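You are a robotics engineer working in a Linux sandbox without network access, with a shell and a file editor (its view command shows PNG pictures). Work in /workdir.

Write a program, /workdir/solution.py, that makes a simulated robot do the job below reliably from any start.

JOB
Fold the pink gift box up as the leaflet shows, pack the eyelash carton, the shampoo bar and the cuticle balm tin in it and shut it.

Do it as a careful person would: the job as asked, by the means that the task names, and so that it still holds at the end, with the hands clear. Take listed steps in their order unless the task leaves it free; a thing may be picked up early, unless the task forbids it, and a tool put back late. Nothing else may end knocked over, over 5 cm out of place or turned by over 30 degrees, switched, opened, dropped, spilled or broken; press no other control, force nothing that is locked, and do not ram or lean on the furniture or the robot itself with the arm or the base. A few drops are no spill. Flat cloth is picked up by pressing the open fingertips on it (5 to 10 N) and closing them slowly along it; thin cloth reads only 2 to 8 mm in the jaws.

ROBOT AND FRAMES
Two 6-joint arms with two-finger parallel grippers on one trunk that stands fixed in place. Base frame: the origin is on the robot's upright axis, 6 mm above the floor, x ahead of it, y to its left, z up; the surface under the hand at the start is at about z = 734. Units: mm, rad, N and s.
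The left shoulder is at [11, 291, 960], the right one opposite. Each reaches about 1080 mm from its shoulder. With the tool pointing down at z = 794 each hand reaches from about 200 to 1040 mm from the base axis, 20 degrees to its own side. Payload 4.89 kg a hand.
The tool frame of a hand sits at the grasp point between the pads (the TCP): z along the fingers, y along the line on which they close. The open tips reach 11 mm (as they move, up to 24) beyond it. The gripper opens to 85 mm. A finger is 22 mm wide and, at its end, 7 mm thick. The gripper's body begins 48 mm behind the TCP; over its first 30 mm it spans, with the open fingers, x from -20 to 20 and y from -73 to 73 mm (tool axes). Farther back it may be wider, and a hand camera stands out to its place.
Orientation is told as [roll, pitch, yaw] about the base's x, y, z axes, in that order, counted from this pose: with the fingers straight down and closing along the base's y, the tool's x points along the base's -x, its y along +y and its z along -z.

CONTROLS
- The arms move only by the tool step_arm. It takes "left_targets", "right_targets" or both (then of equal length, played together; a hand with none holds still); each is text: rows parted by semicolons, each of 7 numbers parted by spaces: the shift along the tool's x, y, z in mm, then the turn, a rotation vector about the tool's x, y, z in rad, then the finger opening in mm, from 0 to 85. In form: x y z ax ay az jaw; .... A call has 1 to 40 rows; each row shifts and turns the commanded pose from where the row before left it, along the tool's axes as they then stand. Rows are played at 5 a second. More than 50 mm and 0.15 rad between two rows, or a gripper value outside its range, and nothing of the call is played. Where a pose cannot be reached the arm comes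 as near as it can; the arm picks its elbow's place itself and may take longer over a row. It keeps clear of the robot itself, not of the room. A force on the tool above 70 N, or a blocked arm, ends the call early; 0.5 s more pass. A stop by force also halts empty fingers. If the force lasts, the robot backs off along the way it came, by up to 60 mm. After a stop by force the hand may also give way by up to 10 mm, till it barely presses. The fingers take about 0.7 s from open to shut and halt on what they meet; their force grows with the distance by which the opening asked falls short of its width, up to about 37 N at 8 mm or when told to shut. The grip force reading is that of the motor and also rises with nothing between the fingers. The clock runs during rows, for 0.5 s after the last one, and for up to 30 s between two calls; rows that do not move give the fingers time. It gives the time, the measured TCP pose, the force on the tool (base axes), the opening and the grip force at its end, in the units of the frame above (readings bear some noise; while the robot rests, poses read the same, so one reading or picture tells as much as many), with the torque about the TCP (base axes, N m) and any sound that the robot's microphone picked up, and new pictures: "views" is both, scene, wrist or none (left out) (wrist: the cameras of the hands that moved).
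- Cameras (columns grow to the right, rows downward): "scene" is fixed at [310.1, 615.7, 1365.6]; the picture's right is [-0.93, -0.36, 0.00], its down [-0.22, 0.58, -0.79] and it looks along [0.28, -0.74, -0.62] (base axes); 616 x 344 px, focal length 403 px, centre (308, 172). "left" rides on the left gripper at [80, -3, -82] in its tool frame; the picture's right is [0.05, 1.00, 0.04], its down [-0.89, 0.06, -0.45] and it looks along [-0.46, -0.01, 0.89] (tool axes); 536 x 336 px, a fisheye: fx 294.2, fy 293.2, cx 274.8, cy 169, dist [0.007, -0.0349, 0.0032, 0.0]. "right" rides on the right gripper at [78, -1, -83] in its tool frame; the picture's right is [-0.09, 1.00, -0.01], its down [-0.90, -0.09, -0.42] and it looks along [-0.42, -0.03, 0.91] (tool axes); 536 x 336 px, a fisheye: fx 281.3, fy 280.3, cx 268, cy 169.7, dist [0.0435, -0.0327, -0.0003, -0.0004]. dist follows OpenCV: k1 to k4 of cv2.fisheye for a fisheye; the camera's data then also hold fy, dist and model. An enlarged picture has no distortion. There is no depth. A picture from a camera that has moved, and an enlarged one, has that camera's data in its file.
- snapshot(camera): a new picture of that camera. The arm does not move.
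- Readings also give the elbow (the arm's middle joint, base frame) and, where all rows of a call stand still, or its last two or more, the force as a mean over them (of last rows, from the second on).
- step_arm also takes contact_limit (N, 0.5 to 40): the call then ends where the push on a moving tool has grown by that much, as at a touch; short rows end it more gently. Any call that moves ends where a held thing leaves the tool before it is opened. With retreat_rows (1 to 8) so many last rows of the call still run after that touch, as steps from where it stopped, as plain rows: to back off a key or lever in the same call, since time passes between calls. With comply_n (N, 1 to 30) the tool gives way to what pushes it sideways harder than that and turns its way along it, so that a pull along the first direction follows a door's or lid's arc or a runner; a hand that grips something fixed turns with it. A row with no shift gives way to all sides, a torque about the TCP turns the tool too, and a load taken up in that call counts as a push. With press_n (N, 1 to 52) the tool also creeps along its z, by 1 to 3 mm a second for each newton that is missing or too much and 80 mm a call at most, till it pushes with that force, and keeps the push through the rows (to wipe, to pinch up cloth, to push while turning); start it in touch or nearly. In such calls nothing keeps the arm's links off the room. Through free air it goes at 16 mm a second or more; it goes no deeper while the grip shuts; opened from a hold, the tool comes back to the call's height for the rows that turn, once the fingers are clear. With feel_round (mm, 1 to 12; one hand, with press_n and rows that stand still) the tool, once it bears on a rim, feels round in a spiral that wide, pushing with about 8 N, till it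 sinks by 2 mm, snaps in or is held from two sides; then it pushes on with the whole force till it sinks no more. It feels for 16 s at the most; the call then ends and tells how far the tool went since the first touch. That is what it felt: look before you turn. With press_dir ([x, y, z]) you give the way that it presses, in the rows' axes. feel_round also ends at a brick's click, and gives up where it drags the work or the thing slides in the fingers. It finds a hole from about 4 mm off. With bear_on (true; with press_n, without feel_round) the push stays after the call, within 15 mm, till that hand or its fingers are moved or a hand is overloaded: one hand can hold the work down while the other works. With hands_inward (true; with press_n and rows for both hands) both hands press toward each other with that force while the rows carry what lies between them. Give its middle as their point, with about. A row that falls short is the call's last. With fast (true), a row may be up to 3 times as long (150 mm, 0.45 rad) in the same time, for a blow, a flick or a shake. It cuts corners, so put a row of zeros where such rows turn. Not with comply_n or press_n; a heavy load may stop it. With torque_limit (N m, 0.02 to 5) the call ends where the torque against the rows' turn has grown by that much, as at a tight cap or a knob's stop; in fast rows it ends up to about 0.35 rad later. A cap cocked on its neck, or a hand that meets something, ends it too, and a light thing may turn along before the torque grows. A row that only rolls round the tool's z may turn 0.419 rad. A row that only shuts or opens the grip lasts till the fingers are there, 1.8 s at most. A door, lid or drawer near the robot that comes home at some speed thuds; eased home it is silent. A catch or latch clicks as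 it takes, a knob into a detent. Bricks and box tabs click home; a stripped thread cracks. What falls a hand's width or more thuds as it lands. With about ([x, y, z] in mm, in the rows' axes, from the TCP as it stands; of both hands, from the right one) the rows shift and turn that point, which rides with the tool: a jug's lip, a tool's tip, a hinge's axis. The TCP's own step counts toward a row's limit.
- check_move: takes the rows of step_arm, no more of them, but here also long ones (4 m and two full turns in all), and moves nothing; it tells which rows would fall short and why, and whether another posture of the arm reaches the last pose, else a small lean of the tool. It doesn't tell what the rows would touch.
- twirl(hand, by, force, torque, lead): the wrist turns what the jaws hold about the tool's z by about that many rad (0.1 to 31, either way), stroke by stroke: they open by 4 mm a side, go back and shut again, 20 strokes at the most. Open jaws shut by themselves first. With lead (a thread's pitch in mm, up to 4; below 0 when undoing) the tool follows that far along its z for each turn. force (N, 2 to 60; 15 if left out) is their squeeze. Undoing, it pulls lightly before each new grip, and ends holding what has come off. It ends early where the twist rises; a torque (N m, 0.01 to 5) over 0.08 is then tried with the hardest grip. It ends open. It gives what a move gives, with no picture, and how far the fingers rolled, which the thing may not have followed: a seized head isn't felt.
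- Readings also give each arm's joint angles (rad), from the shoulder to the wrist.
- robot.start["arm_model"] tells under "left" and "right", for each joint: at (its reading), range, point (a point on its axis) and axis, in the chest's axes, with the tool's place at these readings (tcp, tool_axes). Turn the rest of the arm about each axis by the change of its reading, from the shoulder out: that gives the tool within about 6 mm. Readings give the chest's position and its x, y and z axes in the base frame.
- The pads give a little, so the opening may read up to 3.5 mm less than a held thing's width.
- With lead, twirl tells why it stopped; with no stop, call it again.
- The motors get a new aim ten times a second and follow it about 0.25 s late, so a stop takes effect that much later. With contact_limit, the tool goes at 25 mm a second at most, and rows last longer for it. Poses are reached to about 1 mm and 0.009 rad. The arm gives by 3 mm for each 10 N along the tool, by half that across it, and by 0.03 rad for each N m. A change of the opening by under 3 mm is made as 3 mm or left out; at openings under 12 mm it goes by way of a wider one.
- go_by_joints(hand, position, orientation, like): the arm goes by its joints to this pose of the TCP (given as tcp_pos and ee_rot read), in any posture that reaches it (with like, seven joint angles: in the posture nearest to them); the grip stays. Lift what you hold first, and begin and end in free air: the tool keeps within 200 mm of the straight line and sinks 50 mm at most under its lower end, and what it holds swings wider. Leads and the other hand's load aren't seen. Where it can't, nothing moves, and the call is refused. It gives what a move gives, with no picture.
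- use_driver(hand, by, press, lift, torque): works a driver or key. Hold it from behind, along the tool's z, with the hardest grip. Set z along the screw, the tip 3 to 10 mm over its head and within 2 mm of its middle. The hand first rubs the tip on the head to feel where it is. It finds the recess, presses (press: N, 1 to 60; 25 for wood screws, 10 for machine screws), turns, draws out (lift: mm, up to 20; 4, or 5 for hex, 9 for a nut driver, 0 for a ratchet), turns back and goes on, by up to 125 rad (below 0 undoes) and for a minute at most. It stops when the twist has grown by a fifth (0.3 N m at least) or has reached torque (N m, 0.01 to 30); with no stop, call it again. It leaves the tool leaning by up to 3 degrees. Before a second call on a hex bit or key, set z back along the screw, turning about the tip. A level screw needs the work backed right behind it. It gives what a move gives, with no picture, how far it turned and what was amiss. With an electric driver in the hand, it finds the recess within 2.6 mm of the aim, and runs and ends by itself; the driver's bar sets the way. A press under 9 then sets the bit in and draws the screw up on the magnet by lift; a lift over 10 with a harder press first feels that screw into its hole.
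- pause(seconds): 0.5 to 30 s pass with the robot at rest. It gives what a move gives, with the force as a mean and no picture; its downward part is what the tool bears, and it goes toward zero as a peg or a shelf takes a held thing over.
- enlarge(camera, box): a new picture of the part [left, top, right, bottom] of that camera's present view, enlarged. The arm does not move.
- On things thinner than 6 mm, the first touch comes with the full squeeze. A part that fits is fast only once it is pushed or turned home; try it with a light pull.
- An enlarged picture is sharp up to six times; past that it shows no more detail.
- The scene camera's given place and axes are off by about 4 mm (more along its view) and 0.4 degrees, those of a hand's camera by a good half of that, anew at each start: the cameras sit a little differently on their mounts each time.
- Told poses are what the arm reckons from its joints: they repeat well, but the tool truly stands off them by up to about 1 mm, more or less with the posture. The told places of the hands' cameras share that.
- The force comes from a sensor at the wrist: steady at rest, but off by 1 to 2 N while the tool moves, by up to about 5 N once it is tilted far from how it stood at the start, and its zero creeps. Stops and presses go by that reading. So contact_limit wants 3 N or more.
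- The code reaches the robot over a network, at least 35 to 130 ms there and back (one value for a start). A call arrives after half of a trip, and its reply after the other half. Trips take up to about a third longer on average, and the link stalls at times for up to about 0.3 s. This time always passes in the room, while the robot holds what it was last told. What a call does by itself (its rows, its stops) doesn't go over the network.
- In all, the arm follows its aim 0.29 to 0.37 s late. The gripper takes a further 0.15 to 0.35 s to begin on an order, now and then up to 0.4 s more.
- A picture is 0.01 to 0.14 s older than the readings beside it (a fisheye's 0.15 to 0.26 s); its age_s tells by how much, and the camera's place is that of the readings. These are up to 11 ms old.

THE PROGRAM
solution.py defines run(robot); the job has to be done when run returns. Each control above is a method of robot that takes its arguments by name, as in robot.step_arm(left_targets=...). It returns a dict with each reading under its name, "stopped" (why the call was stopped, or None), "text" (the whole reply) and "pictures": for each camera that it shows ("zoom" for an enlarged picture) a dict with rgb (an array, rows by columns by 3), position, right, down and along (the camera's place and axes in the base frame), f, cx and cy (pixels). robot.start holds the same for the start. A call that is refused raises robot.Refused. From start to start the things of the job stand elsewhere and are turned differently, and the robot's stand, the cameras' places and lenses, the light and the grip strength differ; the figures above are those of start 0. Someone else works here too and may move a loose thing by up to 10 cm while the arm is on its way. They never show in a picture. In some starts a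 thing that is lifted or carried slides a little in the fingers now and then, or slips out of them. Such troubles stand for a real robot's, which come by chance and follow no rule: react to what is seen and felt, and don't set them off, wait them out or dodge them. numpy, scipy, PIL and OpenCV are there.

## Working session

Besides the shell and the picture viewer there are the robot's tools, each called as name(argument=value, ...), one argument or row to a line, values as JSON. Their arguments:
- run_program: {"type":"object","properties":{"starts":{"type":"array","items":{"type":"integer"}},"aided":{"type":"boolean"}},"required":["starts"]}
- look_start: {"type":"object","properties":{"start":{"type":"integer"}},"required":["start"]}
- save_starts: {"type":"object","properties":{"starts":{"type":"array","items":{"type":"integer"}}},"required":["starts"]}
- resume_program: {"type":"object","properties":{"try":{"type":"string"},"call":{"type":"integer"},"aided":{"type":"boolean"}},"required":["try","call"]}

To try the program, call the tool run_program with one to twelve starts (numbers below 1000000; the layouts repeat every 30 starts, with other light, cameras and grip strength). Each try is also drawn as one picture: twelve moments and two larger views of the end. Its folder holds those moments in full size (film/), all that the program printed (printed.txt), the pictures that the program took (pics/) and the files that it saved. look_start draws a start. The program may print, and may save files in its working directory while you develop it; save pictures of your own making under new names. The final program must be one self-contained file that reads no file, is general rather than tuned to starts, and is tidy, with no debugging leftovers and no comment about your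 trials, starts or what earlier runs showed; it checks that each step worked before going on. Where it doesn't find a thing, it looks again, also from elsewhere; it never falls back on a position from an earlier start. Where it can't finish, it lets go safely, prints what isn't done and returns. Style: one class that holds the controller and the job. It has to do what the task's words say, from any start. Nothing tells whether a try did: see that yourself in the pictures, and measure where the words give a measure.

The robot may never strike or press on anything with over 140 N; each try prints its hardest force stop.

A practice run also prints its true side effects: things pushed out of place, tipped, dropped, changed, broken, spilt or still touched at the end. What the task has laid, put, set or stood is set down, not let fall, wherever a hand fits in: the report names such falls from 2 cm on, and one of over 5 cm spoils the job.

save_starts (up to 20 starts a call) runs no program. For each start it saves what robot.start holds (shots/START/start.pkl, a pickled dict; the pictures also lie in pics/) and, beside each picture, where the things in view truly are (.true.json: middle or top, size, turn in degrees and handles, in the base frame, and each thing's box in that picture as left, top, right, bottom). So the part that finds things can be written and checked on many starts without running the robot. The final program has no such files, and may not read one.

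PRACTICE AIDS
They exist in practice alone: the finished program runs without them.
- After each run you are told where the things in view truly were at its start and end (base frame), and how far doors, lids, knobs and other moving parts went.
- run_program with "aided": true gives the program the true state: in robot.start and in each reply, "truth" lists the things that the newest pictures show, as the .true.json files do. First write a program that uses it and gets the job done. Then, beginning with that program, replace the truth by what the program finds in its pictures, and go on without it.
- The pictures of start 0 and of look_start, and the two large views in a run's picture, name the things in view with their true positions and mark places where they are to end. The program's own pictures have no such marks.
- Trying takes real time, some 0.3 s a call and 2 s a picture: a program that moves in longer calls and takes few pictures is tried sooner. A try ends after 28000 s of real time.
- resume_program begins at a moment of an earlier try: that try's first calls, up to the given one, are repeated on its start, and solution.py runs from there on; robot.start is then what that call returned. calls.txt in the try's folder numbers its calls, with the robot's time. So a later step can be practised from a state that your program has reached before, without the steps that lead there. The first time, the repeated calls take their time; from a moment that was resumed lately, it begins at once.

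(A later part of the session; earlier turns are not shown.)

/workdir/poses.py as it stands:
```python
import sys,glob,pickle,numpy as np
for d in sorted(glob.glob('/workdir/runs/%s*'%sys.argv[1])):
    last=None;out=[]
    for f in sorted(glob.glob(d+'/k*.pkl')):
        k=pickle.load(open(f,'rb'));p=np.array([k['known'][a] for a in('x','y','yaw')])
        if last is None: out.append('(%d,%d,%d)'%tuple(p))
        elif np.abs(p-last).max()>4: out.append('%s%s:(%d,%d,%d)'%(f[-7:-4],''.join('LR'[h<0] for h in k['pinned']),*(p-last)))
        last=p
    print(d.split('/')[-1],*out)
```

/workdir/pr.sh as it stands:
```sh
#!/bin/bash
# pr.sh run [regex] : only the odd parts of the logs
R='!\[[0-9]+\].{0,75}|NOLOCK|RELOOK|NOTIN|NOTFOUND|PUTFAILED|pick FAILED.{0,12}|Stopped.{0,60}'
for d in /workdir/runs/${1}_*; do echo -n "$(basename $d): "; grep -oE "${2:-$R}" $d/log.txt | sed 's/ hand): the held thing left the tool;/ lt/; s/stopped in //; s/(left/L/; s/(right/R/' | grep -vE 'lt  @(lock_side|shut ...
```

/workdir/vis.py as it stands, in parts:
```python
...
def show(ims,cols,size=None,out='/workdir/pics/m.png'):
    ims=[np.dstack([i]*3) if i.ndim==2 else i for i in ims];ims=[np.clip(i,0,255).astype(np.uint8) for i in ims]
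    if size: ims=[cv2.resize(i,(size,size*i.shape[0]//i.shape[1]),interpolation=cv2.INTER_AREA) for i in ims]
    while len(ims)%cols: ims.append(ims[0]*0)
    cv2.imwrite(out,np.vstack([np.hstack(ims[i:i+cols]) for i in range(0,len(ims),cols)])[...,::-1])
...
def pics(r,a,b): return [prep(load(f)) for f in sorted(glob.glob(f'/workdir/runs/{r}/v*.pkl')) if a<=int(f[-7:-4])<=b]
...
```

run_program(
  starts=[12013,12049,12062,12104,12132,12165,12188,12215,12244],
  aided=true,
)

```text
start 12013: the program ran to its end; ended at 1031 s after 519 calls; force stops 0; side effects: none; picture: runs/061_start12013/film.png
truly, at the start (base frame, mm): pink gift box middle [414.0, 444.0, 737.0], turned -111.0 degrees; eyelash carton middle [671.0, -71.0, 751.0], turned 4.0 degrees; pink gift box inside top [417.0, 443.0, 739.0], turned -111.0 degrees; shampoo bar middle [653.0, 6.0, 752.0], turned -80.0 degrees; cuticle balm tin middle [657.0, 106.0, 752.0], turned 27.0 degrees; gift goods board middle [668.0, 15.0, 739.0], turned -174.0 degrees; pink gift box left outer wall middle [458.0, 559.0, 737.0], turned to -0.0 degrees (shut 90.0, open 0.0); pink gift box front wall middle [336.0, 474.0, 737.0], turned to 0.0 degrees (shut 90.0, open 0.0); pink gift box left front ear middle [378.0, 580.0, 737.0], turned to -0.0 degrees (shut 90.0, open 0.0); pink gift box left wall top middle [470.0, 589.0, 737.0], turned to 0.0 degrees (shut 90.0, open 0.0); pink gift box back wall middle [492.0, 414.0, 737.0], turned to -0.0 degrees (shut 90.0, open 0.0); pink gift box left back ear middle [531.0, 521.0, 737.0], turned to 0.0 degrees (shut 90.0, open 0.0); pink gift box left inner wall middle [481.0, 620.0, 737.0], turned to 0.0 degrees (shut 90.0, open 0.0);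 pink gift box right outer wall middle [370.0, 329.0, 737.0], turned to -0.0 degrees (shut 90.0, open 0.0); pink gift box right front ear middle [296.0, 367.0, 737.0], turned to -0.0 degrees (shut 90.0, open 0.0); pink gift box lid middle [568.0, 385.0, 737.0], turned to -0.0 degrees (shut 90.0, open 0.0)
truly, at the end (base frame, mm): pink gift box middle [529.0, 422.0, 737.0], turned -113.0 degrees; eyelash carton middle [534.0, 429.0, 747.0], turned 66.0 degrees; pink gift box inside top [533.0, 420.0, 739.0], turned -113.0 degrees; shampoo bar middle [521.0, 400.0, 765.0], turned 157.0 degrees; cuticle balm tin middle [546.0, 451.0, 765.0], turned 21.0 degrees; pink gift box left wall top middle [565.0, 504.0, 796.0], turned to 93.3 degrees (shut 90.0, open 0.0); pink gift box right wall top middle [493.0, 339.0, 796.0], turned to 92.7 degrees (shut 90.0, open 0.0); pink gift box left front ear middle [536.0, 517.0, 766.0], turned to 89.5 degrees (shut 90.0, open 0.0); pink gift box right front ear middle [465.0, 351.0, 766.0], turned to 89.5 degrees (shut 90.0, open 0.0); pink gift box left outer wall middle [566.0, 508.0, 767.0], turned to 89.5 degrees (shut 90.0, open 0.0); pink gift box right outer wall middle [492.0, 336.0, 767.0], turned to 89.5 degrees (shut 90.0, open 0.0); pink gift box left inner wall middle [563.0, 501.0, 767.0], turned to 86.0 degrees (shut 90.0, open 0.0); pink gift box left lid wing middle [562.0, 496.0, 773.0], turned to 92.4 degrees (shut 90.0, open 0.0); pink gift box right inner wall middle [495.0, 342.0, 767.0], turned to 86.6 degrees (shut 90.0, open 0.0); pink gift box right lid wing middle [497.0, 346.0, 773.0], turned to 91.0 degrees (shut 90.0, open 0.0); pink gift box left back ear middle [592.0, 493.0, 765.0], turned to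 89.5 degrees (shut 90.0, open 0.0)
truly, parts that move: pink gift box left outer wall turns from 90 (shut) to 0 (open) degrees: -0 at the start, -0 to 90.4 on the way, 89.5 at the end; pink gift box front wall turns from 90 (shut) to 0 (open) degrees: 0 at the start, 0 to 146.1 on the way, 89.3 at the end; pink gift box left front ear turns from 90 (shut) to 0 (open) degrees: -0 at the start, -27 to 152.7 on the way, 89.5 at the end; pink gift box left wall top turns from 90 (shut) to 0 (open) degrees: 0 at the start, -0.1 to 97.6 on the way, 93.3 at the end; pink gift box back wall turns from 90 (shut) to 0 (open) degrees: -0 at the start, -0 to 144.8 on the way, 91.1 at the end; pink gift box left back ear turns from 90 (shut) to 0 (open) degrees: 0 at the start, -23.3 to 151 on the way, 89.5 at the end; pink gift box left inner wall turns from 90 (shut) to 0 (open) degrees: 0 at the start, 0 to 110.7 on the way, 86 at the end; pink gift box right outer wall turns from 90 (shut) to 0 (open) degrees: -0 at the start, -0 to 90.5 on the way, 89.5 at the end
The box is folded, packed and shut.

start 12049: the program ran to its end; ended at 1031 s after 524 calls; force stops 0; side effects: none; picture: runs/061_start12049/film.png
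truly, at the start (base frame, mm): pink gift box middle [706.0, 294.0, 732.0], turned -106.0 degrees; eyelash carton middle [634.0, -67.0, 746.0], turned 162.0 degrees; pink gift box inside top [709.0, 293.0, 734.0], turned -106.0 degrees; shampoo bar middle [709.0, -106.0, 747.0], turned -118.0 degrees; cuticle balm tin middle [789.0, -108.0, 746.0], turned -172.0 degrees; gift goods board middle [716.0, -88.0, 734.0], turned 76.0 degrees; pink gift box front wall middle [625.0, 317.0, 732.0], turned to 0.0 degrees (shut 90.0, open 0.0); pink gift box left front ear middle [658.0, 426.0, 732.0], turned to -0.0 degrees (shut 90.0, open 0.0); pink gift box right front ear middle [595.0, 207.0, 732.0], turned to -0.0 degrees (shut 90.0, open 0.0); pink gift box left outer wall middle [739.0, 412.0, 732.0], turned to -0.0 degrees (shut 90.0, open 0.0); pink gift box right outer wall middle [672.0, 176.0, 732.0], turned to -0.0 degrees (shut 90.0, open 0.0); pink gift box left wall top middle [748.0, 444.0, 732.0], turned to 0.0 degrees (shut 90.0, open 0.0); pink gift box right wall top middle [663.0, 144.0, 732.0], turned to 0.0 degrees (shut 90.0, open 0.0); pink gift box left inner wall middle [757.0, 475.0, 732.0], turned to 0.0 degrees (shut 90.0, open 0.0); pink gift box back wall middle [786.0, 271.0, 732.0], turned to -0.0 degrees (shut 90.0, open 0.0); pink gift box right inner wall middle [654.0, 113.0, 732.0], turned to 0.0 degrees (shut 90.0, open 0.0)
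truly, at the end (base frame, mm): pink gift box middle [717.0, 285.0, 732.0], turned -111.0 degrees; eyelash carton middle [721.0, 288.0, 742.0], turned -112.0 degrees; pink gift box inside top [720.0, 283.0, 734.0], turned -111.0 degrees; shampoo bar middle [708.0, 263.0, 761.0], turned 158.0 degrees; cuticle balm tin middle [734.0, 313.0, 760.0], turned -161.0 degrees; pink gift box right wall top middle [684.0, 201.0, 791.0], turned to 92.6 degrees (shut 90.0, open 0.0); pink gift box left wall top middle [749.0, 369.0, 791.0], turned to 93.4 degrees (shut 90.0, open 0.0); pink gift box right front ear middle [655.0, 212.0, 761.0], turned to 89.5 degrees (shut 90.0, open 0.0); pink gift box left front ear middle [721.0, 380.0, 761.0], turned to 89.5 degrees (shut 90.0, open 0.0); pink gift box right outer wall middle [683.0, 198.0, 762.0], turned to 89.5 degrees (shut 90.0, open 0.0); pink gift box left outer wall middle [751.0, 372.0, 762.0], turned to 89.5 degrees (shut 90.0, open 0.0); pink gift box right inner wall middle [685.0, 204.0, 762.0], turned to 86.7 degrees (shut 90.0, open 0.0); pink gift box right lid wing middle [688.0, 209.0, 767.0], turned to 92.1 degrees (shut 90.0, open 0.0); pink gift box left inner wall middle [748.0, 365.0, 762.0], turned to 85.9 degrees (shut 90.0, open 0.0); pink gift box left lid wing middle [747.0, 360.0, 767.0], turned to 93.8 degrees (shut 90.0, open 0.0); pink gift box right back ear middle [712.0, 190.0, 760.0], turned to 89.5 degrees (shut 90.0, open 0.0)
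truly, parts that move: pink gift box front wall turns from 90 (shut) to 0 (open) degrees: 0 at the start, 0 to 148 on the way, 89.3 at the end; pink gift box left front ear turns from 90 (shut) to 0 (open) degrees: -0 at the start, -32.2 to 153.5 on the way, 89.5 at the end; pink gift box right front ear turns from 90 (shut) to 0 (open) degrees: -0 at the start, -32.2 to 152.3 on the way, 89.5 at the end; pink gift box left outer wall turns from 90 (shut) to 0 (open) degrees: -0 at the start, -0 to 90.4 on the way, 89.5 at the end; pink gift box right outer wall turns from 90 (shut) to 0 (open) degrees: -0 at the start, -0 to 90.5 on the way, 89.5 at the end; pink gift box left wall top turns from 90 (shut) to 0 (open) degrees: 0 at the start, -0.6 to 98.6 on the way, 93.4 at the end; pink gift box right wall top turns from 90 (shut) to 0 (open) degrees: 0 at the start, -0.4 to 94.3 on the way, 92.6 at the end; pink gift box left inner wall turns from 90 (shut) to 0 (open) degrees: 0 at the start, 0 to 110.1 on the way, 85.9 at the end
The box is folded, packed and shut.

start 12062: the program ran to its end; ended at 1063 s after 559 calls; force stops 0; side effects: none; picture: runs/061_start12062/film.png
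truly, at the start (base frame, mm): pink gift box middle [699.0, 272.0, 743.0], turned -127.0 degrees; eyelash carton middle [711.0, -15.0, 756.0], turned -76.0 degrees; pink gift box inside top [703.0, 270.0, 744.0], turned -127.0 degrees; shampoo bar middle [802.0, -49.0, 756.0], turned -53.0 degrees; cuticle balm tin middle [903.0, -28.0, 756.0], turned 119.0 degrees; gift goods board middle [806.0, -31.0, 744.0], turned 85.0 degrees; pink gift box left front ear middle [701.0, 413.0, 743.0], turned to -0.0 degrees (shut 90.0, open 0.0); pink gift box right inner wall middle [587.0, 121.0, 743.0], turned to 0.0 degrees (shut 90.0, open 0.0); pink gift box front wall middle [633.0, 322.0, 743.0], turned to 0.0 degrees (shut 90.0, open 0.0); pink gift box left outer wall middle [773.0, 371.0, 743.0], turned to -0.0 degrees (shut 90.0, open 0.0); pink gift box left wall top middle [792.0, 398.0, 743.0], turned to 0.0 degrees (shut 90.0, open 0.0); pink gift box left inner wall middle [812.0, 424.0, 743.0], turned to 0.0 degrees (shut 90.0, open 0.0); pink gift box right lid wing middle [771.0, 90.0, 743.0], turned to 0.0 degrees (shut 90.0, open 0.0); pink gift box right wall top middle [607.0, 147.0, 743.0], turned to 0.0 degrees (shut 90.0, open 0.0); pink gift box right back ear middle [698.0, 132.0, 743.0], turned to 0.0 degrees (shut 90.0, open 0.0); pink gift box right outer wall middle [626.0, 174.0, 743.0], turned to -0.0 degrees (shut 90.0, open 0.0)
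truly, at the end (base frame, mm): pink gift box middle [704.0, 267.0, 743.0], turned -124.0 degrees; eyelash carton middle [703.0, 267.0, 753.0], turned -123.0 degrees; pink gift box inside top [707.0, 264.0, 744.0], turned -124.0 degrees; shampoo bar middle [690.0, 245.0, 770.0], turned -36.0 degrees; cuticle balm tin middle [726.0, 290.0, 770.0], turned 116.0 degrees; pink gift box right wall top middle [654.0, 191.0, 802.0], turned to 91.2 degrees (shut 90.0, open 0.0); pink gift box left wall top middle [753.0, 342.0, 802.0], turned to 93.6 degrees (shut 90.0, open 0.0); pink gift box right front ear middle [628.0, 208.0, 771.0], turned to 89.5 degrees (shut 90.0, open 0.0); pink gift box left front ear middle [728.0, 359.0, 771.0], turned to 89.5 degrees (shut 90.0, open 0.0); pink gift box right outer wall middle [652.0, 189.0, 773.0], turned to 89.5 degrees (shut 90.0, open 0.0); pink gift box left outer wall middle [755.0, 345.0, 773.0], turned to 89.5 degrees (shut 90.0, open 0.0); pink gift box right inner wall middle [656.0, 195.0, 773.0], turned to 88.1 degrees (shut 90.0, open 0.0); pink gift box right lid wing middle [659.0, 198.0, 778.0], turned to 91.1 degrees (shut 90.0, open 0.0); pink gift box left inner wall middle [751.0, 339.0, 773.0], turned to 85.7 degrees (shut 90.0, open 0.0); pink gift box left lid wing middle [749.0, 333.0, 778.0], turned to 93.2 degrees (shut 90.0, open 0.0); pink gift box right back ear middle [678.0, 175.0, 771.0], turned to 89.5 degrees (shut 90.0, open 0.0)
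truly, parts that move: pink gift box left front ear turns from 90 (shut) to 0 (open) degrees: -0 at the start, -27.9 to 151.6 on the way, 89.5 at the end; pink gift box right inner wall turns from 90 (shut) to 0 (open) degrees: 0 at the start, 0 to 109 on the way, 88.1 at the end; pink gift box front wall turns from 90 (shut) to 0 (open) degrees: 0 at the start, 0 to 147 on the way, 89.3 at the end; pink gift box left outer wall turns from 90 (shut) to 0 (open) degrees: -0 at the start, -0 to 90.6 on the way, 89.5 at the end; pink gift box left wall top turns from 90 (shut) to 0 (open) degrees: 0 at the start, -0.2 to 95 on the way, 93.6 at the end; pink gift box left inner wall turns from 90 (shut) to 0 (open) degrees: 0 at the start, 0 to 102.4 on the way, 85.7 at the end; pink gift box right lid wing turns from 90 (shut) to 0 (open) degrees: 0 at the start, 0 to 154.1 on the way, 91.1 at the end; pink gift box right wall top turns from 90 (shut) to 0 (open) degrees: 0 at the start, -0.2 to 97.9 on the way, 91.2 at the end
The box is folded, packed and shut.

start 12104: the program ran to its end; ended at 924 s after 493 calls; force stops 0; side effects: none; picture: runs/061_start12104/film.png
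truly, at the start (base frame, mm): pink gift box middle [594.0, 345.0, 738.0], turned -51.0 degrees; eyelash carton middle [746.0, -60.0, 751.0], turned 71.0 degrees; pink gift box inside top [597.0, 347.0, 740.0], turned -51.0 degrees; shampoo bar middle [685.0, -33.0, 752.0], turned -120.0 degrees; cuticle balm tin middle [606.0, 23.0, 752.0], turned 156.0 degrees; pink gift box left front ear middle [458.0, 382.0, 738.0], turned to -0.0 degrees (shut 90.0, open 0.0); pink gift box left wall top middle [496.0, 466.0, 738.0], turned to 0.0 degrees (shut 90.0, open 0.0); pink gift box left outer wall middle [516.0, 440.0, 738.0], turned to -0.0 degrees (shut 90.0, open 0.0); pink gift box left inner wall middle [476.0, 491.0, 738.0], turned to 0.0 degrees (shut 90.0, open 0.0); pink gift box front wall middle [529.0, 292.0, 738.0], turned to 0.0 degrees (shut 90.0, open 0.0); pink gift box left back ear middle [586.0, 485.0, 738.0], turned to 0.0 degrees (shut 90.0, open 0.0); pink gift box back wall middle [659.0, 397.0, 738.0], turned to -0.0 degrees (shut 90.0, open 0.0); gift goods board middle [693.0, -14.0, 740.0], turned -118.0 degrees; pink gift box left lid wing middle [658.0, 529.0, 738.0], turned to 0.0 degrees (shut 90.0, open 0.0); pink gift box right front ear middle [601.0, 205.0, 738.0], turned to -0.0 degrees (shut 90.0, open 0.0); pink gift box lid middle [722.0, 448.0, 738.0], turned to -0.0 degrees (shut 90.0, open 0.0)
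truly, at the end (base frame, mm): pink gift box middle [606.0, 353.0, 738.0], turned -56.0 degrees; eyelash carton middle [611.0, 357.0, 747.0], turned 122.0 degrees; pink gift box inside top [609.0, 355.0, 740.0], turned -56.0 degrees; shampoo bar middle [623.0, 336.0, 764.0], turned -146.0 degrees; cuticle balm tin middle [594.0, 385.0, 764.0], turned -155.0 degrees; pink gift box left wall top middle [556.0, 428.0, 797.0], turned to 93.6 degrees (shut 90.0, open 0.0); pink gift box right wall top middle [655.0, 278.0, 797.0], turned to 92.4 degrees (shut 90.0, open 0.0); pink gift box left front ear middle [530.0, 411.0, 767.0], turned to 89.5 degrees (shut 90.0, open 0.0); pink gift box left outer wall middle [554.0, 431.0, 768.0], turned to 89.5 degrees (shut 90.0, open 0.0); pink gift box right front ear middle [630.0, 261.0, 767.0], turned to 89.5 degrees (shut 90.0, open 0.0); pink gift box right outer wall middle [657.0, 275.0, 768.0], turned to 89.5 degrees (shut 90.0, open 0.0); pink gift box left inner wall middle [558.0, 425.0, 768.0], turned to 85.7 degrees (shut 90.0, open 0.0); pink gift box left lid wing middle [562.0, 421.0, 773.0], turned to 92.7 degrees (shut 90.0, open 0.0); pink gift box right inner wall middle [653.0, 281.0, 768.0], turned to 86.9 degrees (shut 90.0, open 0.0); pink gift box right lid wing middle [651.0, 286.0, 773.0], turned to 91.6 degrees (shut 90.0, open 0.0); pink gift box left back ear middle [581.0, 445.0, 766.0], turned to 89.5 degrees (shut 90.0, open 0.0)
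truly, parts that move: pink gift box left front ear turns from 90 (shut) to 0 (open) degrees: -0 at the start, -38.1 to 153.2 on the way, 89.5 at the end; pink gift box left wall top turns from 90 (shut) to 0 (open) degrees: 0 at the start, -0.4 to 98.8 on the way, 93.6 at the end; pink gift box left outer wall turns from 90 (shut) to 0 (open) degrees: -0 at the start, -0 to 90.5 on the way, 89.5 at the end; pink gift box left inner wall turns from 90 (shut) to 0 (open) degrees: 0 at the start, 0 to 108.1 on the way, 85.7 at the end; pink gift box front wall turns from 90 (shut) to 0 (open) degrees: 0 at the start, 0 to 149.3 on the way, 89.2 at the end; pink gift box left back ear turns from 90 (shut) to 0 (open) degrees: 0 at the start, -27.9 to 149.1 on the way, 89.5 at the end; pink gift box back wall turns from 90 (shut) to 0 (open) degrees: -0 at the start, -0 to 146.5 on the way, 91.1 at the end; pink gift box left lid wing turns from 90 (shut) to 0 (open) degrees: 0 at the start, -0.9 to 157.3 on the way, 92.7 at the end
The box is folded, packed and shut.

start 12132: the program ran to its end; ended at 986 s after 523 calls; force stops 0; side effects: none; picture: runs/061_start12132/film.png
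truly, at the start (base frame, mm): pink gift box middle [670.0, -140.0, 749.0], turned -150.0 degrees; eyelash carton middle [510.0, -405.0, 762.0], turned 48.0 degrees; pink gift box inside top [672.0, -144.0, 751.0], turned -150.0 degrees; shampoo bar middle [603.0, -445.0, 764.0], turned -171.0 degrees; cuticle balm tin middle [625.0, -511.0, 762.0], turned 41.0 degrees; pink gift box front wall middle [628.0, -69.0, 749.0], turned to 0.0 degrees (shut 90.0, open 0.0); pink gift box right front ear middle [530.0, -127.0, 749.0], turned to -0.0 degrees (shut 90.0, open 0.0); pink gift box left front ear middle [727.0, -12.0, 749.0], turned to -0.0 degrees (shut 90.0, open 0.0); pink gift box right outer wall middle [563.0, -202.0, 749.0], turned to -0.0 degrees (shut 90.0, open 0.0); pink gift box right wall top middle [535.0, -219.0, 749.0], turned to 0.0 degrees (shut 90.0, open 0.0); pink gift box right inner wall middle [507.0, -235.0, 749.0], turned to 0.0 degrees (shut 90.0, open 0.0); pink gift box left outer wall middle [776.0, -79.0, 749.0], turned to -0.0 degrees (shut 90.0, open 0.0); pink gift box back wall middle [712.0, -213.0, 749.0], turned to -0.0 degrees (shut 90.0, open 0.0); pink gift box left wall top middle [804.0, -62.0, 749.0], turned to 0.0 degrees (shut 90.0, open 0.0); pink gift box right back ear middle [613.0, -269.0, 749.0], turned to 0.0 degrees (shut 90.0, open 0.0); gift goods board middle [582.0, -458.0, 751.0], turned 39.0 degrees
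truly, at the end (base frame, mm): pink gift box middle [670.0, -151.0, 749.0], turned -144.0 degrees; eyelash carton middle [674.0, -148.0, 759.0], turned 35.0 degrees; pink gift box inside top [672.0, -154.0, 751.0], turned -144.0 degrees; shampoo bar middle [652.0, -166.0, 777.0], turned 126.0 degrees; cuticle balm tin middle [700.0, -136.0, 775.0], turned 51.0 degrees; pink gift box right wall top middle [597.0, -204.0, 808.0], turned to 94.1 degrees (shut 90.0, open 0.0); pink gift box left wall top middle [743.0, -98.0, 808.0], turned to 92.4 degrees (shut 90.0, open 0.0); pink gift box right front ear middle [579.0, -179.0, 778.0], turned to 89.5 degrees (shut 90.0, open 0.0); pink gift box left front ear middle [725.0, -73.0, 778.0], turned to 89.5 degrees (shut 90.0, open 0.0); pink gift box right outer wall middle [594.0, -206.0, 779.0], turned to 89.6 degrees (shut 90.0, open 0.0); pink gift box left outer wall middle [746.0, -96.0, 779.0], turned to 89.5 degrees (shut 90.0, open 0.0); pink gift box right lid wing middle [604.0, -199.0, 784.0], turned to 91.8 degrees (shut 90.0, open 0.0); pink gift box right inner wall middle [600.0, -201.0, 779.0], turned to 85.2 degrees (shut 90.0, open 0.0); pink gift box left inner wall middle [740.0, -100.0, 779.0], turned to 86.9 degrees (shut 90.0, open 0.0); pink gift box left back ear middle [760.0, -122.0, 777.0], turned to 89.5 degrees (shut 90.0, open 0.0); pink gift box right back ear middle [614.0, -228.0, 777.0], turned to 89.5 degrees (shut 90.0, open 0.0)
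truly, parts that move: pink gift box front wall turns from 90 (shut) to 0 (open) degrees: 0 at the start, 0 to 147.2 on the way, 89.3 at the end; pink gift box right front ear turns from 90 (shut) to 0 (open) degrees: -0 at the start, -28.7 to 152.4 on the way, 89.5 at the end; pink gift box left front ear turns from 90 (shut) to 0 (open) degrees: -0 at the start, -28.7 to 153 on the way, 89.5 at the end; pink gift box right outer wall turns from 90 (shut) to 0 (open) degrees: -0 at the start, -0 to 90.5 on the way, 89.6 at the end; pink gift box right wall top turns from 90 (shut) to 0 (open) degrees: 0 at the start, -0.2 to 98.4 on the way, 94.1 at the end; pink gift box right inner wall turns from 90 (shut) to 0 (open) degrees: 0 at the start, 0 to 107.9 on the way, 85.2 at the end; pink gift box left outer wall turns from 90 (shut) to 0 (open) degrees: -0 at the start, -0 to 90.5 on the way, 89.5 at the end; pink gift box back wall turns from 90 (shut) to 0 (open) degrees: -0 at the start, -0 to 146.8 on the way, 91.1 at the end
The box is folded, packed and shut.

start 12165: the program ran to its end; ended at 958 s after 505 calls; force stops 0; side effects: none; picture: runs/061_start12165/film.png
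truly, at the start (base frame, mm): pink gift box middle [564.0, 13.0, 739.0], turned -57.0 degrees; eyelash carton middle [571.0, -372.0, 751.0], turned -174.0 degrees; pink gift box inside top [567.0, 15.0, 740.0], turned -57.0 degrees; shampoo bar middle [524.0, -285.0, 753.0], turned -8.0 degrees; cuticle balm tin middle [493.0, -221.0, 751.0], turned 109.0 degrees; gift goods board middle [546.0, -301.0, 740.0], turned -155.0 degrees; pink gift box back wall middle [634.0, 58.0, 739.0], turned to -0.0 degrees (shut 90.0, open 0.0); pink gift box left outer wall middle [498.0, 117.0, 739.0], turned to -0.0 degrees (shut 90.0, open 0.0); pink gift box left back ear middle [572.0, 153.0, 739.0], turned to 0.0 degrees (shut 90.0, open 0.0); pink gift box front wall middle [493.0, -31.0, 739.0], turned to 0.0 degrees (shut 90.0, open 0.0); pink gift box left wall top middle [480.0, 145.0, 739.0], turned to 0.0 degrees (shut 90.0, open 0.0); pink gift box left front ear middle [433.0, 65.0, 739.0], turned to -0.0 degrees (shut 90.0, open 0.0); pink gift box left inner wall middle [463.0, 172.0, 739.0], turned to 0.0 degrees (shut 90.0, open 0.0); pink gift box lid middle [703.0, 102.0, 739.0], turned to -0.0 degrees (shut 90.0, open 0.0); pink gift box left lid wing middle [648.0, 190.0, 739.0], turned to 0.0 degrees (shut 90.0, open 0.0); pink gift box right outer wall middle [630.0, -90.0, 739.0], turned to -0.0 degrees (shut 90.0, open 0.0)
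truly, at the end (base frame, mm): pink gift box middle [570.0, 16.0, 739.0], turned -61.0 degrees; eyelash carton middle [570.0, 15.0, 748.0], turned -61.0 degrees; pink gift box inside top [574.0, 18.0, 740.0], turned -61.0 degrees; shampoo bar middle [583.0, -6.0, 766.0], turned 28.0 degrees; cuticle balm tin middle [559.0, 44.0, 764.0], turned 167.0 degrees; pink gift box left wall top middle [526.0, 95.0, 797.0], turned to 92.7 degrees (shut 90.0, open 0.0); pink gift box right wall top middle [614.0, -63.0, 797.0], turned to 92.2 degrees (shut 90.0, open 0.0); pink gift box left front ear middle [499.0, 80.0, 767.0], turned to 89.5 degrees (shut 90.0, open 0.0); pink gift box right front ear middle [587.0, -78.0, 767.0], turned to 89.5 degrees (shut 90.0, open 0.0); pink gift box left outer wall middle [524.0, 98.0, 768.0], turned to 89.5 degrees (shut 90.0, open 0.0); pink gift box right outer wall middle [616.0, -66.0, 768.0], turned to 89.5 degrees (shut 90.0, open 0.0); pink gift box left inner wall middle [528.0, 91.0, 768.0], turned to 86.6 degrees (shut 90.0, open 0.0); pink gift box right inner wall middle [612.0, -59.0, 768.0], turned to 87.2 degrees (shut 90.0, open 0.0); pink gift box left lid wing middle [531.0, 87.0, 774.0], turned to 93.3 degrees (shut 90.0, open 0.0); pink gift box right lid wing middle [610.0, -54.0, 774.0], turned to 92.7 degrees (shut 90.0, open 0.0); pink gift box left back ear middle [552.0, 109.0, 766.0], turned to 89.5 degrees (shut 90.0, open 0.0)
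truly, parts that move: pink gift box back wall turns from 90 (shut) to 0 (open) degrees: -0 at the start, -0 to 146.6 on the way, 91.1 at the end; pink gift box left outer wall turns from 90 (shut) to 0 (open) degrees: -0 at the start, -0 to 90.4 on the way, 89.5 at the end; pink gift box left back ear turns from 90 (shut) to 0 (open) degrees: 0 at the start, -27.9 to 149 on the way, 89.5 at the end; pink gift box front wall turns from 90 (shut) to 0 (open) degrees: 0 at the start, 0 to 148.8 on the way, 89.3 at the end; pink gift box left wall top turns from 90 (shut) to 0 (open) degrees: 0 at the start, -0.3 to 99.2 on the way, 92.7 at the end; pink gift box left front ear turns from 90 (shut) to 0 (open) degrees: -0 at the start, -35.9 to 152.3 on the way, 89.5 at the end; pink gift box left inner wall turns from 90 (shut) to 0 (open) degrees: 0 at the start, 0 to 110.4 on the way, 86.6 at the end; pink gift box lid turns from 90 (shut) to 0 (open) degrees: -0 at the start, -47.7 to 91.3 on the way, 91.3 at the end
The box is folded, packed and shut.

start 12188: the program ran to its end; ended at 937 s after 511 calls; force stops 0; side effects: none; picture: runs/061_start12188/film.png
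truly, at the start (base frame, mm): pink gift box middle [690.0, -198.0, 745.0], turned -108.0 degrees; eyelash carton middle [737.0, -479.0, 758.0], turned -34.0 degrees; pink gift box inside top [694.0, -200.0, 747.0], turned -108.0 degrees; shampoo bar middle [697.0, -533.0, 760.0], turned 142.0 degrees; cuticle balm tin middle [655.0, -589.0, 759.0], turned -106.0 degrees; pink gift box left front ear middle [647.0, -65.0, 745.0], turned to -0.0 degrees (shut 90.0, open 0.0); pink gift box front wall middle [611.0, -173.0, 745.0], turned to 0.0 degrees (shut 90.0, open 0.0); pink gift box left outer wall middle [728.0, -81.0, 745.0], turned to -0.0 degrees (shut 90.0, open 0.0); pink gift box left wall top middle [738.0, -50.0, 745.0], turned to 0.0 degrees (shut 90.0, open 0.0); pink gift box right inner wall middle [632.0, -377.0, 745.0], turned to 0.0 degrees (shut 90.0, open 0.0); pink gift box left inner wall middle [748.0, -19.0, 745.0], turned to 0.0 degrees (shut 90.0, open 0.0); pink gift box right front ear middle [577.0, -281.0, 745.0], turned to -0.0 degrees (shut 90.0, open 0.0); pink gift box right wall top middle [642.0, -347.0, 745.0], turned to 0.0 degrees (shut 90.0, open 0.0); pink gift box right outer wall middle [652.0, -315.0, 745.0], turned to -0.0 degrees (shut 90.0, open 0.0); pink gift box left back ear middle [803.0, -115.0, 745.0], turned to 0.0 degrees (shut 90.0, open 0.0); pink gift box back wall middle [770.0, -224.0, 745.0], turned to -0.0 degrees (shut 90.0, open 0.0)
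truly, at the end (base frame, mm): pink gift box middle [701.0, -208.0, 745.0], turned -105.0 degrees; eyelash carton middle [700.0, -208.0, 755.0], turned 74.0 degrees; pink gift box inside top [705.0, -209.0, 747.0], turned -105.0 degrees; shampoo bar middle [694.0, -233.0, 772.0], turned 162.0 degrees; cuticle balm tin middle [714.0, -179.0, 771.0], turned -53.0 degrees; pink gift box left wall top middle [724.0, -120.0, 804.0], turned to 92.0 degrees (shut 90.0, open 0.0); pink gift box right wall top middle [678.0, -295.0, 804.0], turned to 93.0 degrees (shut 90.0, open 0.0); pink gift box left front ear middle [695.0, -113.0, 774.0], turned to 89.5 degrees (shut 90.0, open 0.0); pink gift box right front ear middle [649.0, -287.0, 774.0], turned to 89.5 degrees (shut 90.0, open 0.0); pink gift box left outer wall middle [725.0, -117.0, 775.0], turned to 89.5 degrees (shut 90.0, open 0.0); pink gift box right outer wall middle [677.0, -298.0, 775.0], turned to 89.5 degrees (shut 90.0, open 0.0); pink gift box left inner wall middle [723.0, -124.0, 775.0], turned to 87.3 degrees (shut 90.0, open 0.0); pink gift box left lid wing middle [723.0, -129.0, 781.0], turned to 91.9 degrees (shut 90.0, open 0.0); pink gift box right inner wall middle [679.0, -291.0, 775.0], turned to 86.3 degrees (shut 90.0, open 0.0); pink gift box right lid wing middle [681.0, -286.0, 781.0], turned to 92.8 degrees (shut 90.0, open 0.0); pink gift box left back ear middle [753.0, -128.0, 773.0], turned to 89.5 degrees (shut 90.0, open 0.0)
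truly, parts that move: pink gift box left front ear turns from 90 (shut) to 0 (open) degrees: -0 at the start, -31.9 to 150.4 on the way, 89.5 at the end; pink gift box front wall turns from 90 (shut) to 0 (open) degrees: 0 at the start, 0 to 147.9 on the way, 89.3 at the end; pink gift box left outer wall turns from 90 (shut) to 0 (open) degrees: -0 at the start, -0 to 90.5 on the way, 89.5 at the end; pink gift box left wall top turns from 90 (shut) to 0 (open) degrees: 0 at the start, -0.5 to 92.9 on the way, 92 at the end; pink gift box right inner wall turns from 90 (shut) to 0 (open) degrees: 0 at the start, 0 to 110.5 on the way, 86.3 at the end; pink gift box left inner wall turns from 90 (shut) to 0 (open) degrees: 0 at the start, 0 to 110.2 on the way, 87.3 at the end; pink gift box right front ear turns from 90 (shut) to 0 (open) degrees: -0 at the start, -31.9 to 153.1 on the way, 89.5 at the end; pink gift box right wall top turns from 90 (shut) to 0 (open) degrees: 0 at the start, -0.4 to 98 on the way, 93 at the end
The box is folded, packed and shut.

start 12215: the program ran to its end; ended at 992 s after 536 calls; force stops 0; side effects: none; picture: runs/061_start12215/film.png
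truly, at the start (base frame, mm): pink gift box middle [569.0, 214.0, 747.0], turned -119.0 degrees; eyelash carton middle [617.0, -182.0, 759.0], turned 100.0 degrees; pink gift box inside top [573.0, 213.0, 748.0], turned -119.0 degrees; shampoo bar middle [646.0, -264.0, 760.0], turned -167.0 degrees; cuticle balm tin middle [661.0, -366.0, 759.0], turned -3.0 degrees; gift goods board middle [642.0, -265.0, 748.0], turned 17.0 degrees; pink gift box right outer wall middle [511.0, 106.0, 747.0], turned to -0.0 degrees (shut 90.0, open 0.0); pink gift box right front ear middle [443.0, 154.0, 747.0], turned to -0.0 degrees (shut 90.0, open 0.0); pink gift box front wall middle [496.0, 254.0, 747.0], turned to 0.0 degrees (shut 90.0, open 0.0); pink gift box right wall top middle [495.0, 78.0, 747.0], turned to 0.0 degrees (shut 90.0, open 0.0); pink gift box right back ear middle [587.0, 75.0, 747.0], turned to 0.0 degrees (shut 90.0, open 0.0); pink gift box back wall middle [643.0, 174.0, 747.0], turned to -0.0 degrees (shut 90.0, open 0.0); pink gift box right inner wall middle [479.0, 49.0, 747.0], turned to 0.0 degrees (shut 90.0, open 0.0); pink gift box right lid wing middle [666.0, 44.0, 747.0], turned to 0.0 degrees (shut 90.0, open 0.0); pink gift box left outer wall middle [628.0, 322.0, 747.0], turned to -0.0 degrees (shut 90.0, open 0.0); pink gift box lid middle [715.0, 135.0, 747.0], turned to -0.0 degrees (shut 90.0, open 0.0)
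truly, at the end (base frame, mm): pink gift box middle [580.0, 209.0, 747.0], turned -116.0 degrees; eyelash carton middle [579.0, 209.0, 757.0], turned 64.0 degrees; pink gift box inside top [583.0, 208.0, 748.0], turned -116.0 degrees; shampoo bar middle [572.0, 186.0, 775.0], turned 150.0 degrees; cuticle balm tin middle [601.0, 236.0, 774.0], turned 20.0 degrees; pink gift box left wall top middle [620.0, 290.0, 806.0], turned to 93.1 degrees (shut 90.0, open 0.0); pink gift box right wall top middle [539.0, 129.0, 805.0], turned to 93.8 degrees (shut 90.0, open 0.0); pink gift box left front ear middle [592.0, 304.0, 775.0], turned to 89.5 degrees (shut 90.0, open 0.0); pink gift box left outer wall middle [621.0, 293.0, 776.0], turned to 89.5 degrees (shut 90.0, open 0.0); pink gift box right front ear middle [512.0, 142.0, 775.0], turned to 89.5 degrees (shut 90.0, open 0.0); pink gift box right outer wall middle [538.0, 126.0, 776.0], turned to 89.5 degrees (shut 90.0, open 0.0); pink gift box left inner wall middle [618.0, 287.0, 776.0], turned to 86.2 degrees (shut 90.0, open 0.0); pink gift box left lid wing middle [616.0, 281.0, 782.0], turned to 93.6 degrees (shut 90.0, open 0.0); pink gift box right lid wing middle [544.0, 136.0, 782.0], turned to 90.5 degrees (shut 90.0, open 0.0); pink gift box right inner wall middle [541.0, 132.0, 776.0], turned to 85.5 degrees (shut 90.0, open 0.0); pink gift box left back ear middle [646.0, 277.0, 774.0], turned to 89.5 degrees (shut 90.0, open 0.0)
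truly, parts that move: pink gift box right outer wall turns from 90 (shut) to 0 (open) degrees: -0 at the start, -0 to 90.4 on the way, 89.5 at the end; pink gift box right front ear turns from 90 (shut) to 0 (open) degrees: -0 at the start, -42 to 151.8 on the way, 89.5 at the end; pink gift box front wall turns from 90 (shut) to 0 (open) degrees: 0 at the start, 0 to 150.3 on the way, 89.3 at the end; pink gift box right wall top turns from 90 (shut) to 0 (open) degrees: 0 at the start, -0.2 to 98.9 on the way, 93.8 at the end; pink gift box right back ear turns from 90 (shut) to 0 (open) degrees: 0 at the start, -27.2 to 149.6 on the way, 89.5 at the end; pink gift box back wall turns from 90 (shut) to 0 (open) degrees: -0 at the start, -0 to 146.2 on the way, 91.1 at the end; pink gift box right inner wall turns from 90 (shut) to 0 (open) degrees: 0 at the start, 0 to 110.8 on the way, 85.5 at the end; pink gift box right lid wing turns from 90 (shut) to 0 (open) degrees: 0 at the start, -1 to 153.5 on the way, 90.5 at the end
The box is folded, packed and shut.

start 12244: the program ran to its end; ended at 950 s after 494 calls; force stops 0; side effects: none; picture: runs/061_start12244/film.png
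truly, at the start (base frame, mm): pink gift box middle [673.0, 232.0, 734.0], turned -59.0 degrees; eyelash carton middle [827.0, -125.0, 746.0], turned 161.0 degrees; pink gift box inside top [676.0, 234.0, 736.0], turned -59.0 degrees; shampoo bar middle [799.0, -195.0, 748.0], turned -139.0 degrees; cuticle balm tin middle [794.0, -270.0, 747.0], turned -64.0 degrees; pink gift box back wall middle [745.0, 275.0, 734.0], turned to -0.0 degrees (shut 90.0, open 0.0); pink gift box left back ear middle [685.0, 372.0, 734.0], turned to 0.0 degrees (shut 90.0, open 0.0); pink gift box left outer wall middle [610.0, 338.0, 734.0], turned to -0.0 degrees (shut 90.0, open 0.0); pink gift box lid middle [815.0, 317.0, 734.0], turned to -0.0 degrees (shut 90.0, open 0.0); pink gift box front wall middle [602.0, 189.0, 734.0], turned to 0.0 degrees (shut 90.0, open 0.0); pink gift box right back ear middle [802.0, 177.0, 734.0], turned to 0.0 degrees (shut 90.0, open 0.0); pink gift box left lid wing middle [762.0, 406.0, 734.0], turned to 0.0 degrees (shut 90.0, open 0.0); pink gift box left wall top middle [593.0, 366.0, 734.0], turned to 0.0 degrees (shut 90.0, open 0.0); pink gift box right outer wall middle [736.0, 127.0, 734.0], turned to -0.0 degrees (shut 90.0, open 0.0); pink gift box left front ear middle [544.0, 287.0, 734.0], turned to -0.0 degrees (shut 90.0, open 0.0); pink gift box right lid wing middle [869.0, 229.0, 734.0], turned to 0.0 degrees (shut 90.0, open 0.0)
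truly, at the end (base frame, mm): pink gift box middle [683.0, 239.0, 734.0], turned -64.0 degrees; eyelash carton middle [682.0, 239.0, 743.0], turned -64.0 degrees; pink gift box inside top [687.0, 241.0, 736.0], turned -64.0 degrees; shampoo bar middle [696.0, 219.0, 761.0], turned -154.0 degrees; cuticle balm tin middle [674.0, 271.0, 760.0], turned 4.0 degrees; pink gift box right wall top middle [723.0, 158.0, 793.0], turned to 92.4 degrees (shut 90.0, open 0.0); pink gift box left wall top middle [643.0, 320.0, 793.0], turned to 92.8 degrees (shut 90.0, open 0.0); pink gift box right front ear middle [695.0, 145.0, 763.0], turned to 89.5 degrees (shut 90.0, open 0.0); pink gift box left front ear middle [616.0, 307.0, 763.0], turned to 89.5 degrees (shut 90.0, open 0.0); pink gift box right outer wall middle [724.0, 155.0, 764.0], turned to 89.5 degrees (shut 90.0, open 0.0); pink gift box left outer wall middle [642.0, 323.0, 764.0], turned to 89.5 degrees (shut 90.0, open 0.0); pink gift box right inner wall middle [721.0, 162.0, 764.0], turned to 86.9 degrees (shut 90.0, open 0.0); pink gift box left inner wall middle [645.0, 317.0, 764.0], turned to 86.5 degrees (shut 90.0, open 0.0); pink gift box right lid wing middle [719.0, 168.0, 769.0], turned to 94.9 degrees (shut 90.0, open 0.0); pink gift box left lid wing middle [648.0, 312.0, 769.0], turned to 92.3 degrees (shut 90.0, open 0.0); pink gift box right back ear middle [750.0, 171.0, 762.0], turned to 89.5 degrees (shut 90.0, open 0.0)
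truly, parts that move: pink gift box back wall turns from 90 (shut) to 0 (open) degrees: -0 at the start, -0 to 146.5 on the way, 91.1 at the end; pink gift box left back ear turns from 90 (shut) to 0 (open) degrees: 0 at the start, -27.9 to 147.3 on the way, 89.5 at the end; pink gift box left outer wall turns from 90 (shut) to 0 (open) degrees: -0 at the start, -0 to 90.4 on the way, 89.5 at the end; pink gift box lid turns from 90 (shut) to 0 (open) degrees: -0 at the start, -48.2 to 91.4 on the way, 91.3 at the end; pink gift box front wall turns from 90 (shut) to 0 (open) degrees: 0 at the start, 0 to 147.3 on the way, 89.3 at the end; pink gift box right back ear turns from 90 (shut) to 0 (open) degrees: 0 at the start, -27.9 to 149.6 on the way, 89.5 at the end; pink gift box left lid wing turns from 90 (shut) to 0 (open) degrees: 0 at the start, -0.7 to 155.7 on the way, 92.3 at the end; pink gift box left wall top turns from 90 (shut) to 0 (open) degrees: 0 at the start, -0.4 to 98.5 on the way, 92.8 at the end
The box is folded, packed and shut.
```

```bash
cd /workdir; ./pr.sh 061 2>&1 | sed 's/!\[[0-9]*\] heard: click, click @lock_side+23//g' | cut -c1-330; python3 poses.py 061; sed -n 6,24p runs/061_start12062/log.txt | cut -c1-200; grep -h 'at (' runs/061_*/log.txt | sed 's/\[.*//' | awk '{print $2,$4,$5,$8,$10}' | paste - - -
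```

```text
061_start12013: ![299] row 5 R lt  @fold_wing+2 
061_start12049: 
061_start12062: ![391] row 6 R lt  @put+13 PUTFAILED 
061_start12104: 
061_start12132: ![362] row 7 R lt  @put+13 PUTFAILED 
061_start12165: 
061_start12188: pick FAILED w13.9 f0.0  
061_start12215: pick FAILED w34.7 f0.1  
061_start12244: 
061_start12013 (413,444,-21) 077R:(98,-37,2) 249:(3,11,0) 363L:(0,4,0)
061_start12049 (705,293,-16) 080R:(4,0,0) 288L:(-1,-5,0)
061_start12062 (699,272,-36) 252R:(-4,-3,0)
061_start12104 (593,344,38)
061_start12132 (669,-139,-59)
061_start12165 (562,13,32)
061_start12188 (690,-198,-18)
061_start12215 (569,214,-28) 238R:(2,-5,3)
061_start12244 (673,232,31)
[114]  [128] rbe=85/86 rfe=89/89
[140]  [156] low=43/43 liw=17/15
[167]  [189] row=43/90 riw=16/13 bw/85 fw/86
[201] row=48/90 rwt=54/55 riw=28/23

  ![204] stopped in row 9 (right hand): the held thing left the tool;  @lock_side+16

  ![206] stopped in row 2 (right hand): the held thing left the tool;  @lock_side+16

  ![215] heard: click, click @lock_side+23
[224] row=90/90 rwt=90/81 riw=90/98 bw/88 rbe/90
[240] l/10 riw/86 rwt/93 [252] low=49/89 lwt=55/52 liw=31/35 fw/84 l/6 llw/4

  ![257] stopped in row 1 (left hand): the held thing left the tool;  @lock_side+18

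  ![258] stopped in row 1 (left hand): the held thing left the tool;  @lock_side+18

  ![262] heard: click, click @lock_side+23
[271] low=90/90 lwt=91/82 liw=90/98 fw/88 l/3 lbe/90
(1,8,24) (0,1,1) spot60=1.10 ('(3,6,12)', 0)	(1,23,29) (1,1,0) spot60=1.72 ('(2,-24,30)', 0)	(5,-35,28) (1,1,0) spot60=0.75 ('(4,33,30)', 0)
(2,10,22) (0,-1,0) spot60=1.26 ('(2,4,12)', 0)	(0,24,28) (1,-1,-1) spot60=1.82 ('(-1,-24,31)', 0)	(5,-32,26) (1,0,2) spot60=0.77 ('(5,33,30)', 0)
(0,16,22) (1,-1,0) spot60=1.11 ('(0,-1,12)', 0)	(1,25,25) (0,0,0) spot60=1.65 ('(0,-25,29)', 0)	(5,-32,26) (0,0,0) spot60=0.72 ('(5,32,29)', 0)
(6,15,23) (0,-1,2) spot60=1.39 ('(7,0,11)', 0)	(4,25,25) (0,-1,1) spot60=1.87 ('(4,-25,28)', 0)	(8,-34,25) (-1,-1,0) spot60=0.74 ('(7,32,28)', 0)
(-1,13,22) (1,-1,1) spot60=1.48 ('(0,2,12)', 0)	(1,25,26) (1,-1,0) spot60=1.79 ('(1,-25,30)', 0)	(5,-33,26) (1,-1,-1) spot60=0.68 ('(5,32,28)', 0)
(1,16,25) (0,0,3) spot60=1.55 ('(1,-3,11)', 0)	(2,25,24) (0,0,1) spot60=1.76 ('(1,-25,29)', 0)	(5,-29,24) (0,0,1) spot60=0.77 ('(5,29,27)', 0)
(0,16,23) (0,0,2) spot60=1.37 ('(-1,-3,12)', 0)	(0,24,25) (1,1,1) spot60=1.80 ('(0,-24,29)', 0)	(5,-31,24) (0,1,0) spot60=0.77 ('(4,31,28)', 0)
(-1,16,25) (-1,-1,1) spot60=1.55 ('(-1,-4,12)', 0)	(3,25,27) (-1,0,0) spot60=1.78 ('(2,-24,30)', 0)	(7,-33,26) (-1,-1,0) spot60=0.67 ('(7,33,29)', 0)
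(-1,16,23) (0,-2,4) spot60=1.58 ('(-2,0,10)', 0)	(3,25,24) (-1,-1,0) spot60=1.80 ('(2,-24,28)', 0)	(5,-31,24) (-2,-1,1) spot60=0.74 ('(5,33,27)', 0)
```

```bash
cd /workdir && for r in 12062 12132; do grep -A5 -m1 '^eyelash' runs/061_start$r/log.txt | cut -c1-330; grep -B2 -A1 'put+13' runs/061_start$r/log.txt | cut -c1-250 | head -5; cat runs/061_start$r/heads.txt | grep -i 'heard\|stopp\|slid\|slip'; done; grep -n -A16 'def put' src/e_pack.py | tail -7
```

```text
eyelash spot280=0.94 spot280=1.46 spot220=1.37 spot4=1.42 [381] err [-0.6 -0.3 -0.7 -0.6] pick True w-0.5 f11.1 
  ![391] stopped in row 6 (right hand): the held thing left the tool;  @put+13
over-20 /-23,z-35 PUTFAILED 
eyelash spot220=1.53 spot4=1.59 [407] err [-0.3 -0.6 -0.1 -0.4] pick True w-0.7 f9.9 over17 /16,z-7 
   at (0,16,22) F (1,-1,0) spot60=1.11 in (2,-6) ('(0,-1,12)', -89, 0) [436]  
shampoo spot220=1.08 spot4=1.29 [452] err [-0.6 -0.2  0.1 -2.5] pick True w2.3 f33.1 over1 /-0,z-7 
[365]  
eyelash spot280=0.94 spot280=1.46 spot220=1.37 spot4=1.42 [381] err [-0.6 -0.3 -0.7 -0.6] pick True w-0.5 f11.1 
  ![391] stopped in row 6 (right hand): the held thing left the tool;  @put+13
over-20 /-23,z-35 PUTFAILED 
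34 stopped in row 7 (right hand): the force on the tool changed by as much as was asked; the commanded pose now lies on the row's line, as far along as the tool got
215 heard: click, click
eyelash spot280=1.77 spot280=1.30 spot220=1.35 spot4=1.48 [352] err [ 0.7  0.1  0.4 -0.4] pick True w-0.4 f9.4 
  ![362] stopped in row 7 (right hand): the held thing left the tool;  @put+13
over-10 /-31,z-38 PUTFAILED 
eyelash spot220=1.28 spot4=1.44 [378] err [ 0.3 -0.   0.9  0.6] pick True w-0.1 f8.7 over13 /15,z-14 
   at (-1,13,22) F (1,-1,1) spot60=1.48 in (-2,1) ('(0,2,12)', 88, 0) [407]  
shampoo spot220=1.06 spot4=1.25 [423] err [ 0.3 -0.1  0.2 -1. ] pick True w0.7 f36.7 over1 /0,z-7 
[336]  
eyelash spot280=1.77 spot280=1.30 spot220=1.35 spot4=1.48 [352] err [ 0.7  0.1  0.4 -0.4] pick True w-0.4 f9.4 
  ![362] stopped in row 7 (right hand): the held thing left the tool;  @put+13
over-10 /-31,z-38 PUTFAILED 
35 stopped in row 7 (right hand): the force on the tool changed by as much as was asked; the commanded pose now lies on the row's line, as far along as the tool got
203 heard: click, click
82-
83-        self.stopped_at = self.pose(s)[0]
84-        low = [self.shifted(s, (0, 0, 0)), self.shifted(s, (0, max(0, 210 - self.tip(s)[1]), 0)), pose((-10, 210, 40))]
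85-        self.go(s, *low[1:], step=25)
86-        overhang = np.clip(self.overhang(s, item), -28, 38)
87-        high = [pose((-10, 180, 80)), pose((-20, 130, 80)), pose((-20, y, 80)), pose((x, y, 88 - lean), overhang, lean)]
88-        self.go(s, *high, step=25)
```

```bash
cd /workdir && grep -h '^eyelash' runs/061_*/log.txt | sed 's/.*pick //' | tr '\n' ';'; echo; grep -h '^eyelash' runs/05[46]_*/log.txt | sed 's/.*pick //; s/spot60.*//' | tr '\n' ';'; sed -n 353,367p runs/061_start12132/calls.txt | tr '\n' ';'; python3 - <<'E'
from vis import *
show([p['rgb'] for p in pics('061_start12132',353,366)+pics('061_start12132',379,394)+pics('061_start12062',382,395)],3,400)
E
```

```text
True w0.6 f9.1 over14 /15,z-7 ;True w-0.8 f8.9 over16 /16,z-7 ;True w-0.5 f11.1 ;True w-0.7 f9.9 over17 /16,z-7 ;True w1.1 f11.5 over15 /16,z-7 ;True w-0.4 f9.4 ;True w-0.1 f8.7 over13 /15,z-14 ;True w0.0 f9.5 over16 /16,z-8 ;FAILED w13.9 f0.0 ;True w-0.1 f9.2 over16 /15,z-12 ;True w-0.8 f7.8 over15 /14,z-7 ;True w-0.2 f10.5 over15 /17,z-7 ;
True w0.9 f11.5 spot36=0.81 over-12 /-1,z-9 ;True w0.0 f8.5 spot36=0.52 over1 /1,z-6 ;True w0.0 f7.8 spot36=0.98 over4 /1,z-7 ;True w-0.1 f7.8 spot36=0.96 over-2 /-1,z-7 ;True w-0.6 f9.7 spot36=0.52 over25 /0,z-7 ;True w-0.1 f5.9 spot36=0.57 over-8 /1,z-8 ;True w0.6 f12.4 over-2 /0,z-9 ;True w-0.5 f11.4 over1 /1,z-7 ;True w0.9 f12.2 over1 /1,z-8 ;True w-0.6 f8.7 over0 /-0,z-8 ;True w-0.5 f8.1 over1 /1,z-6 ;True w0.5 f10.3 over1 /1,z-8 ;FAILED w13.4 f0.1 ;True w-0.6 f7.8 over0 /0,z-8 ;True w-0.2 f6.0 over1 /1,z-6 ;353 725.9 s step_arm;354 727.0 s pause;355 727.2 s enlarge;356 728.7 s step_arm;357 731.7 s step_arm;358 732.7 s step_arm;359 733.7 s step_arm;360 735.0 s step_arm;361 736.3 s step_arm;362 738.8 s step_arm;363 739.7 s step_arm;364 741.0 s step_arm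;365 742.1 s pause;366 742.2 s enlarge;367 745.7 s step_arm;
```

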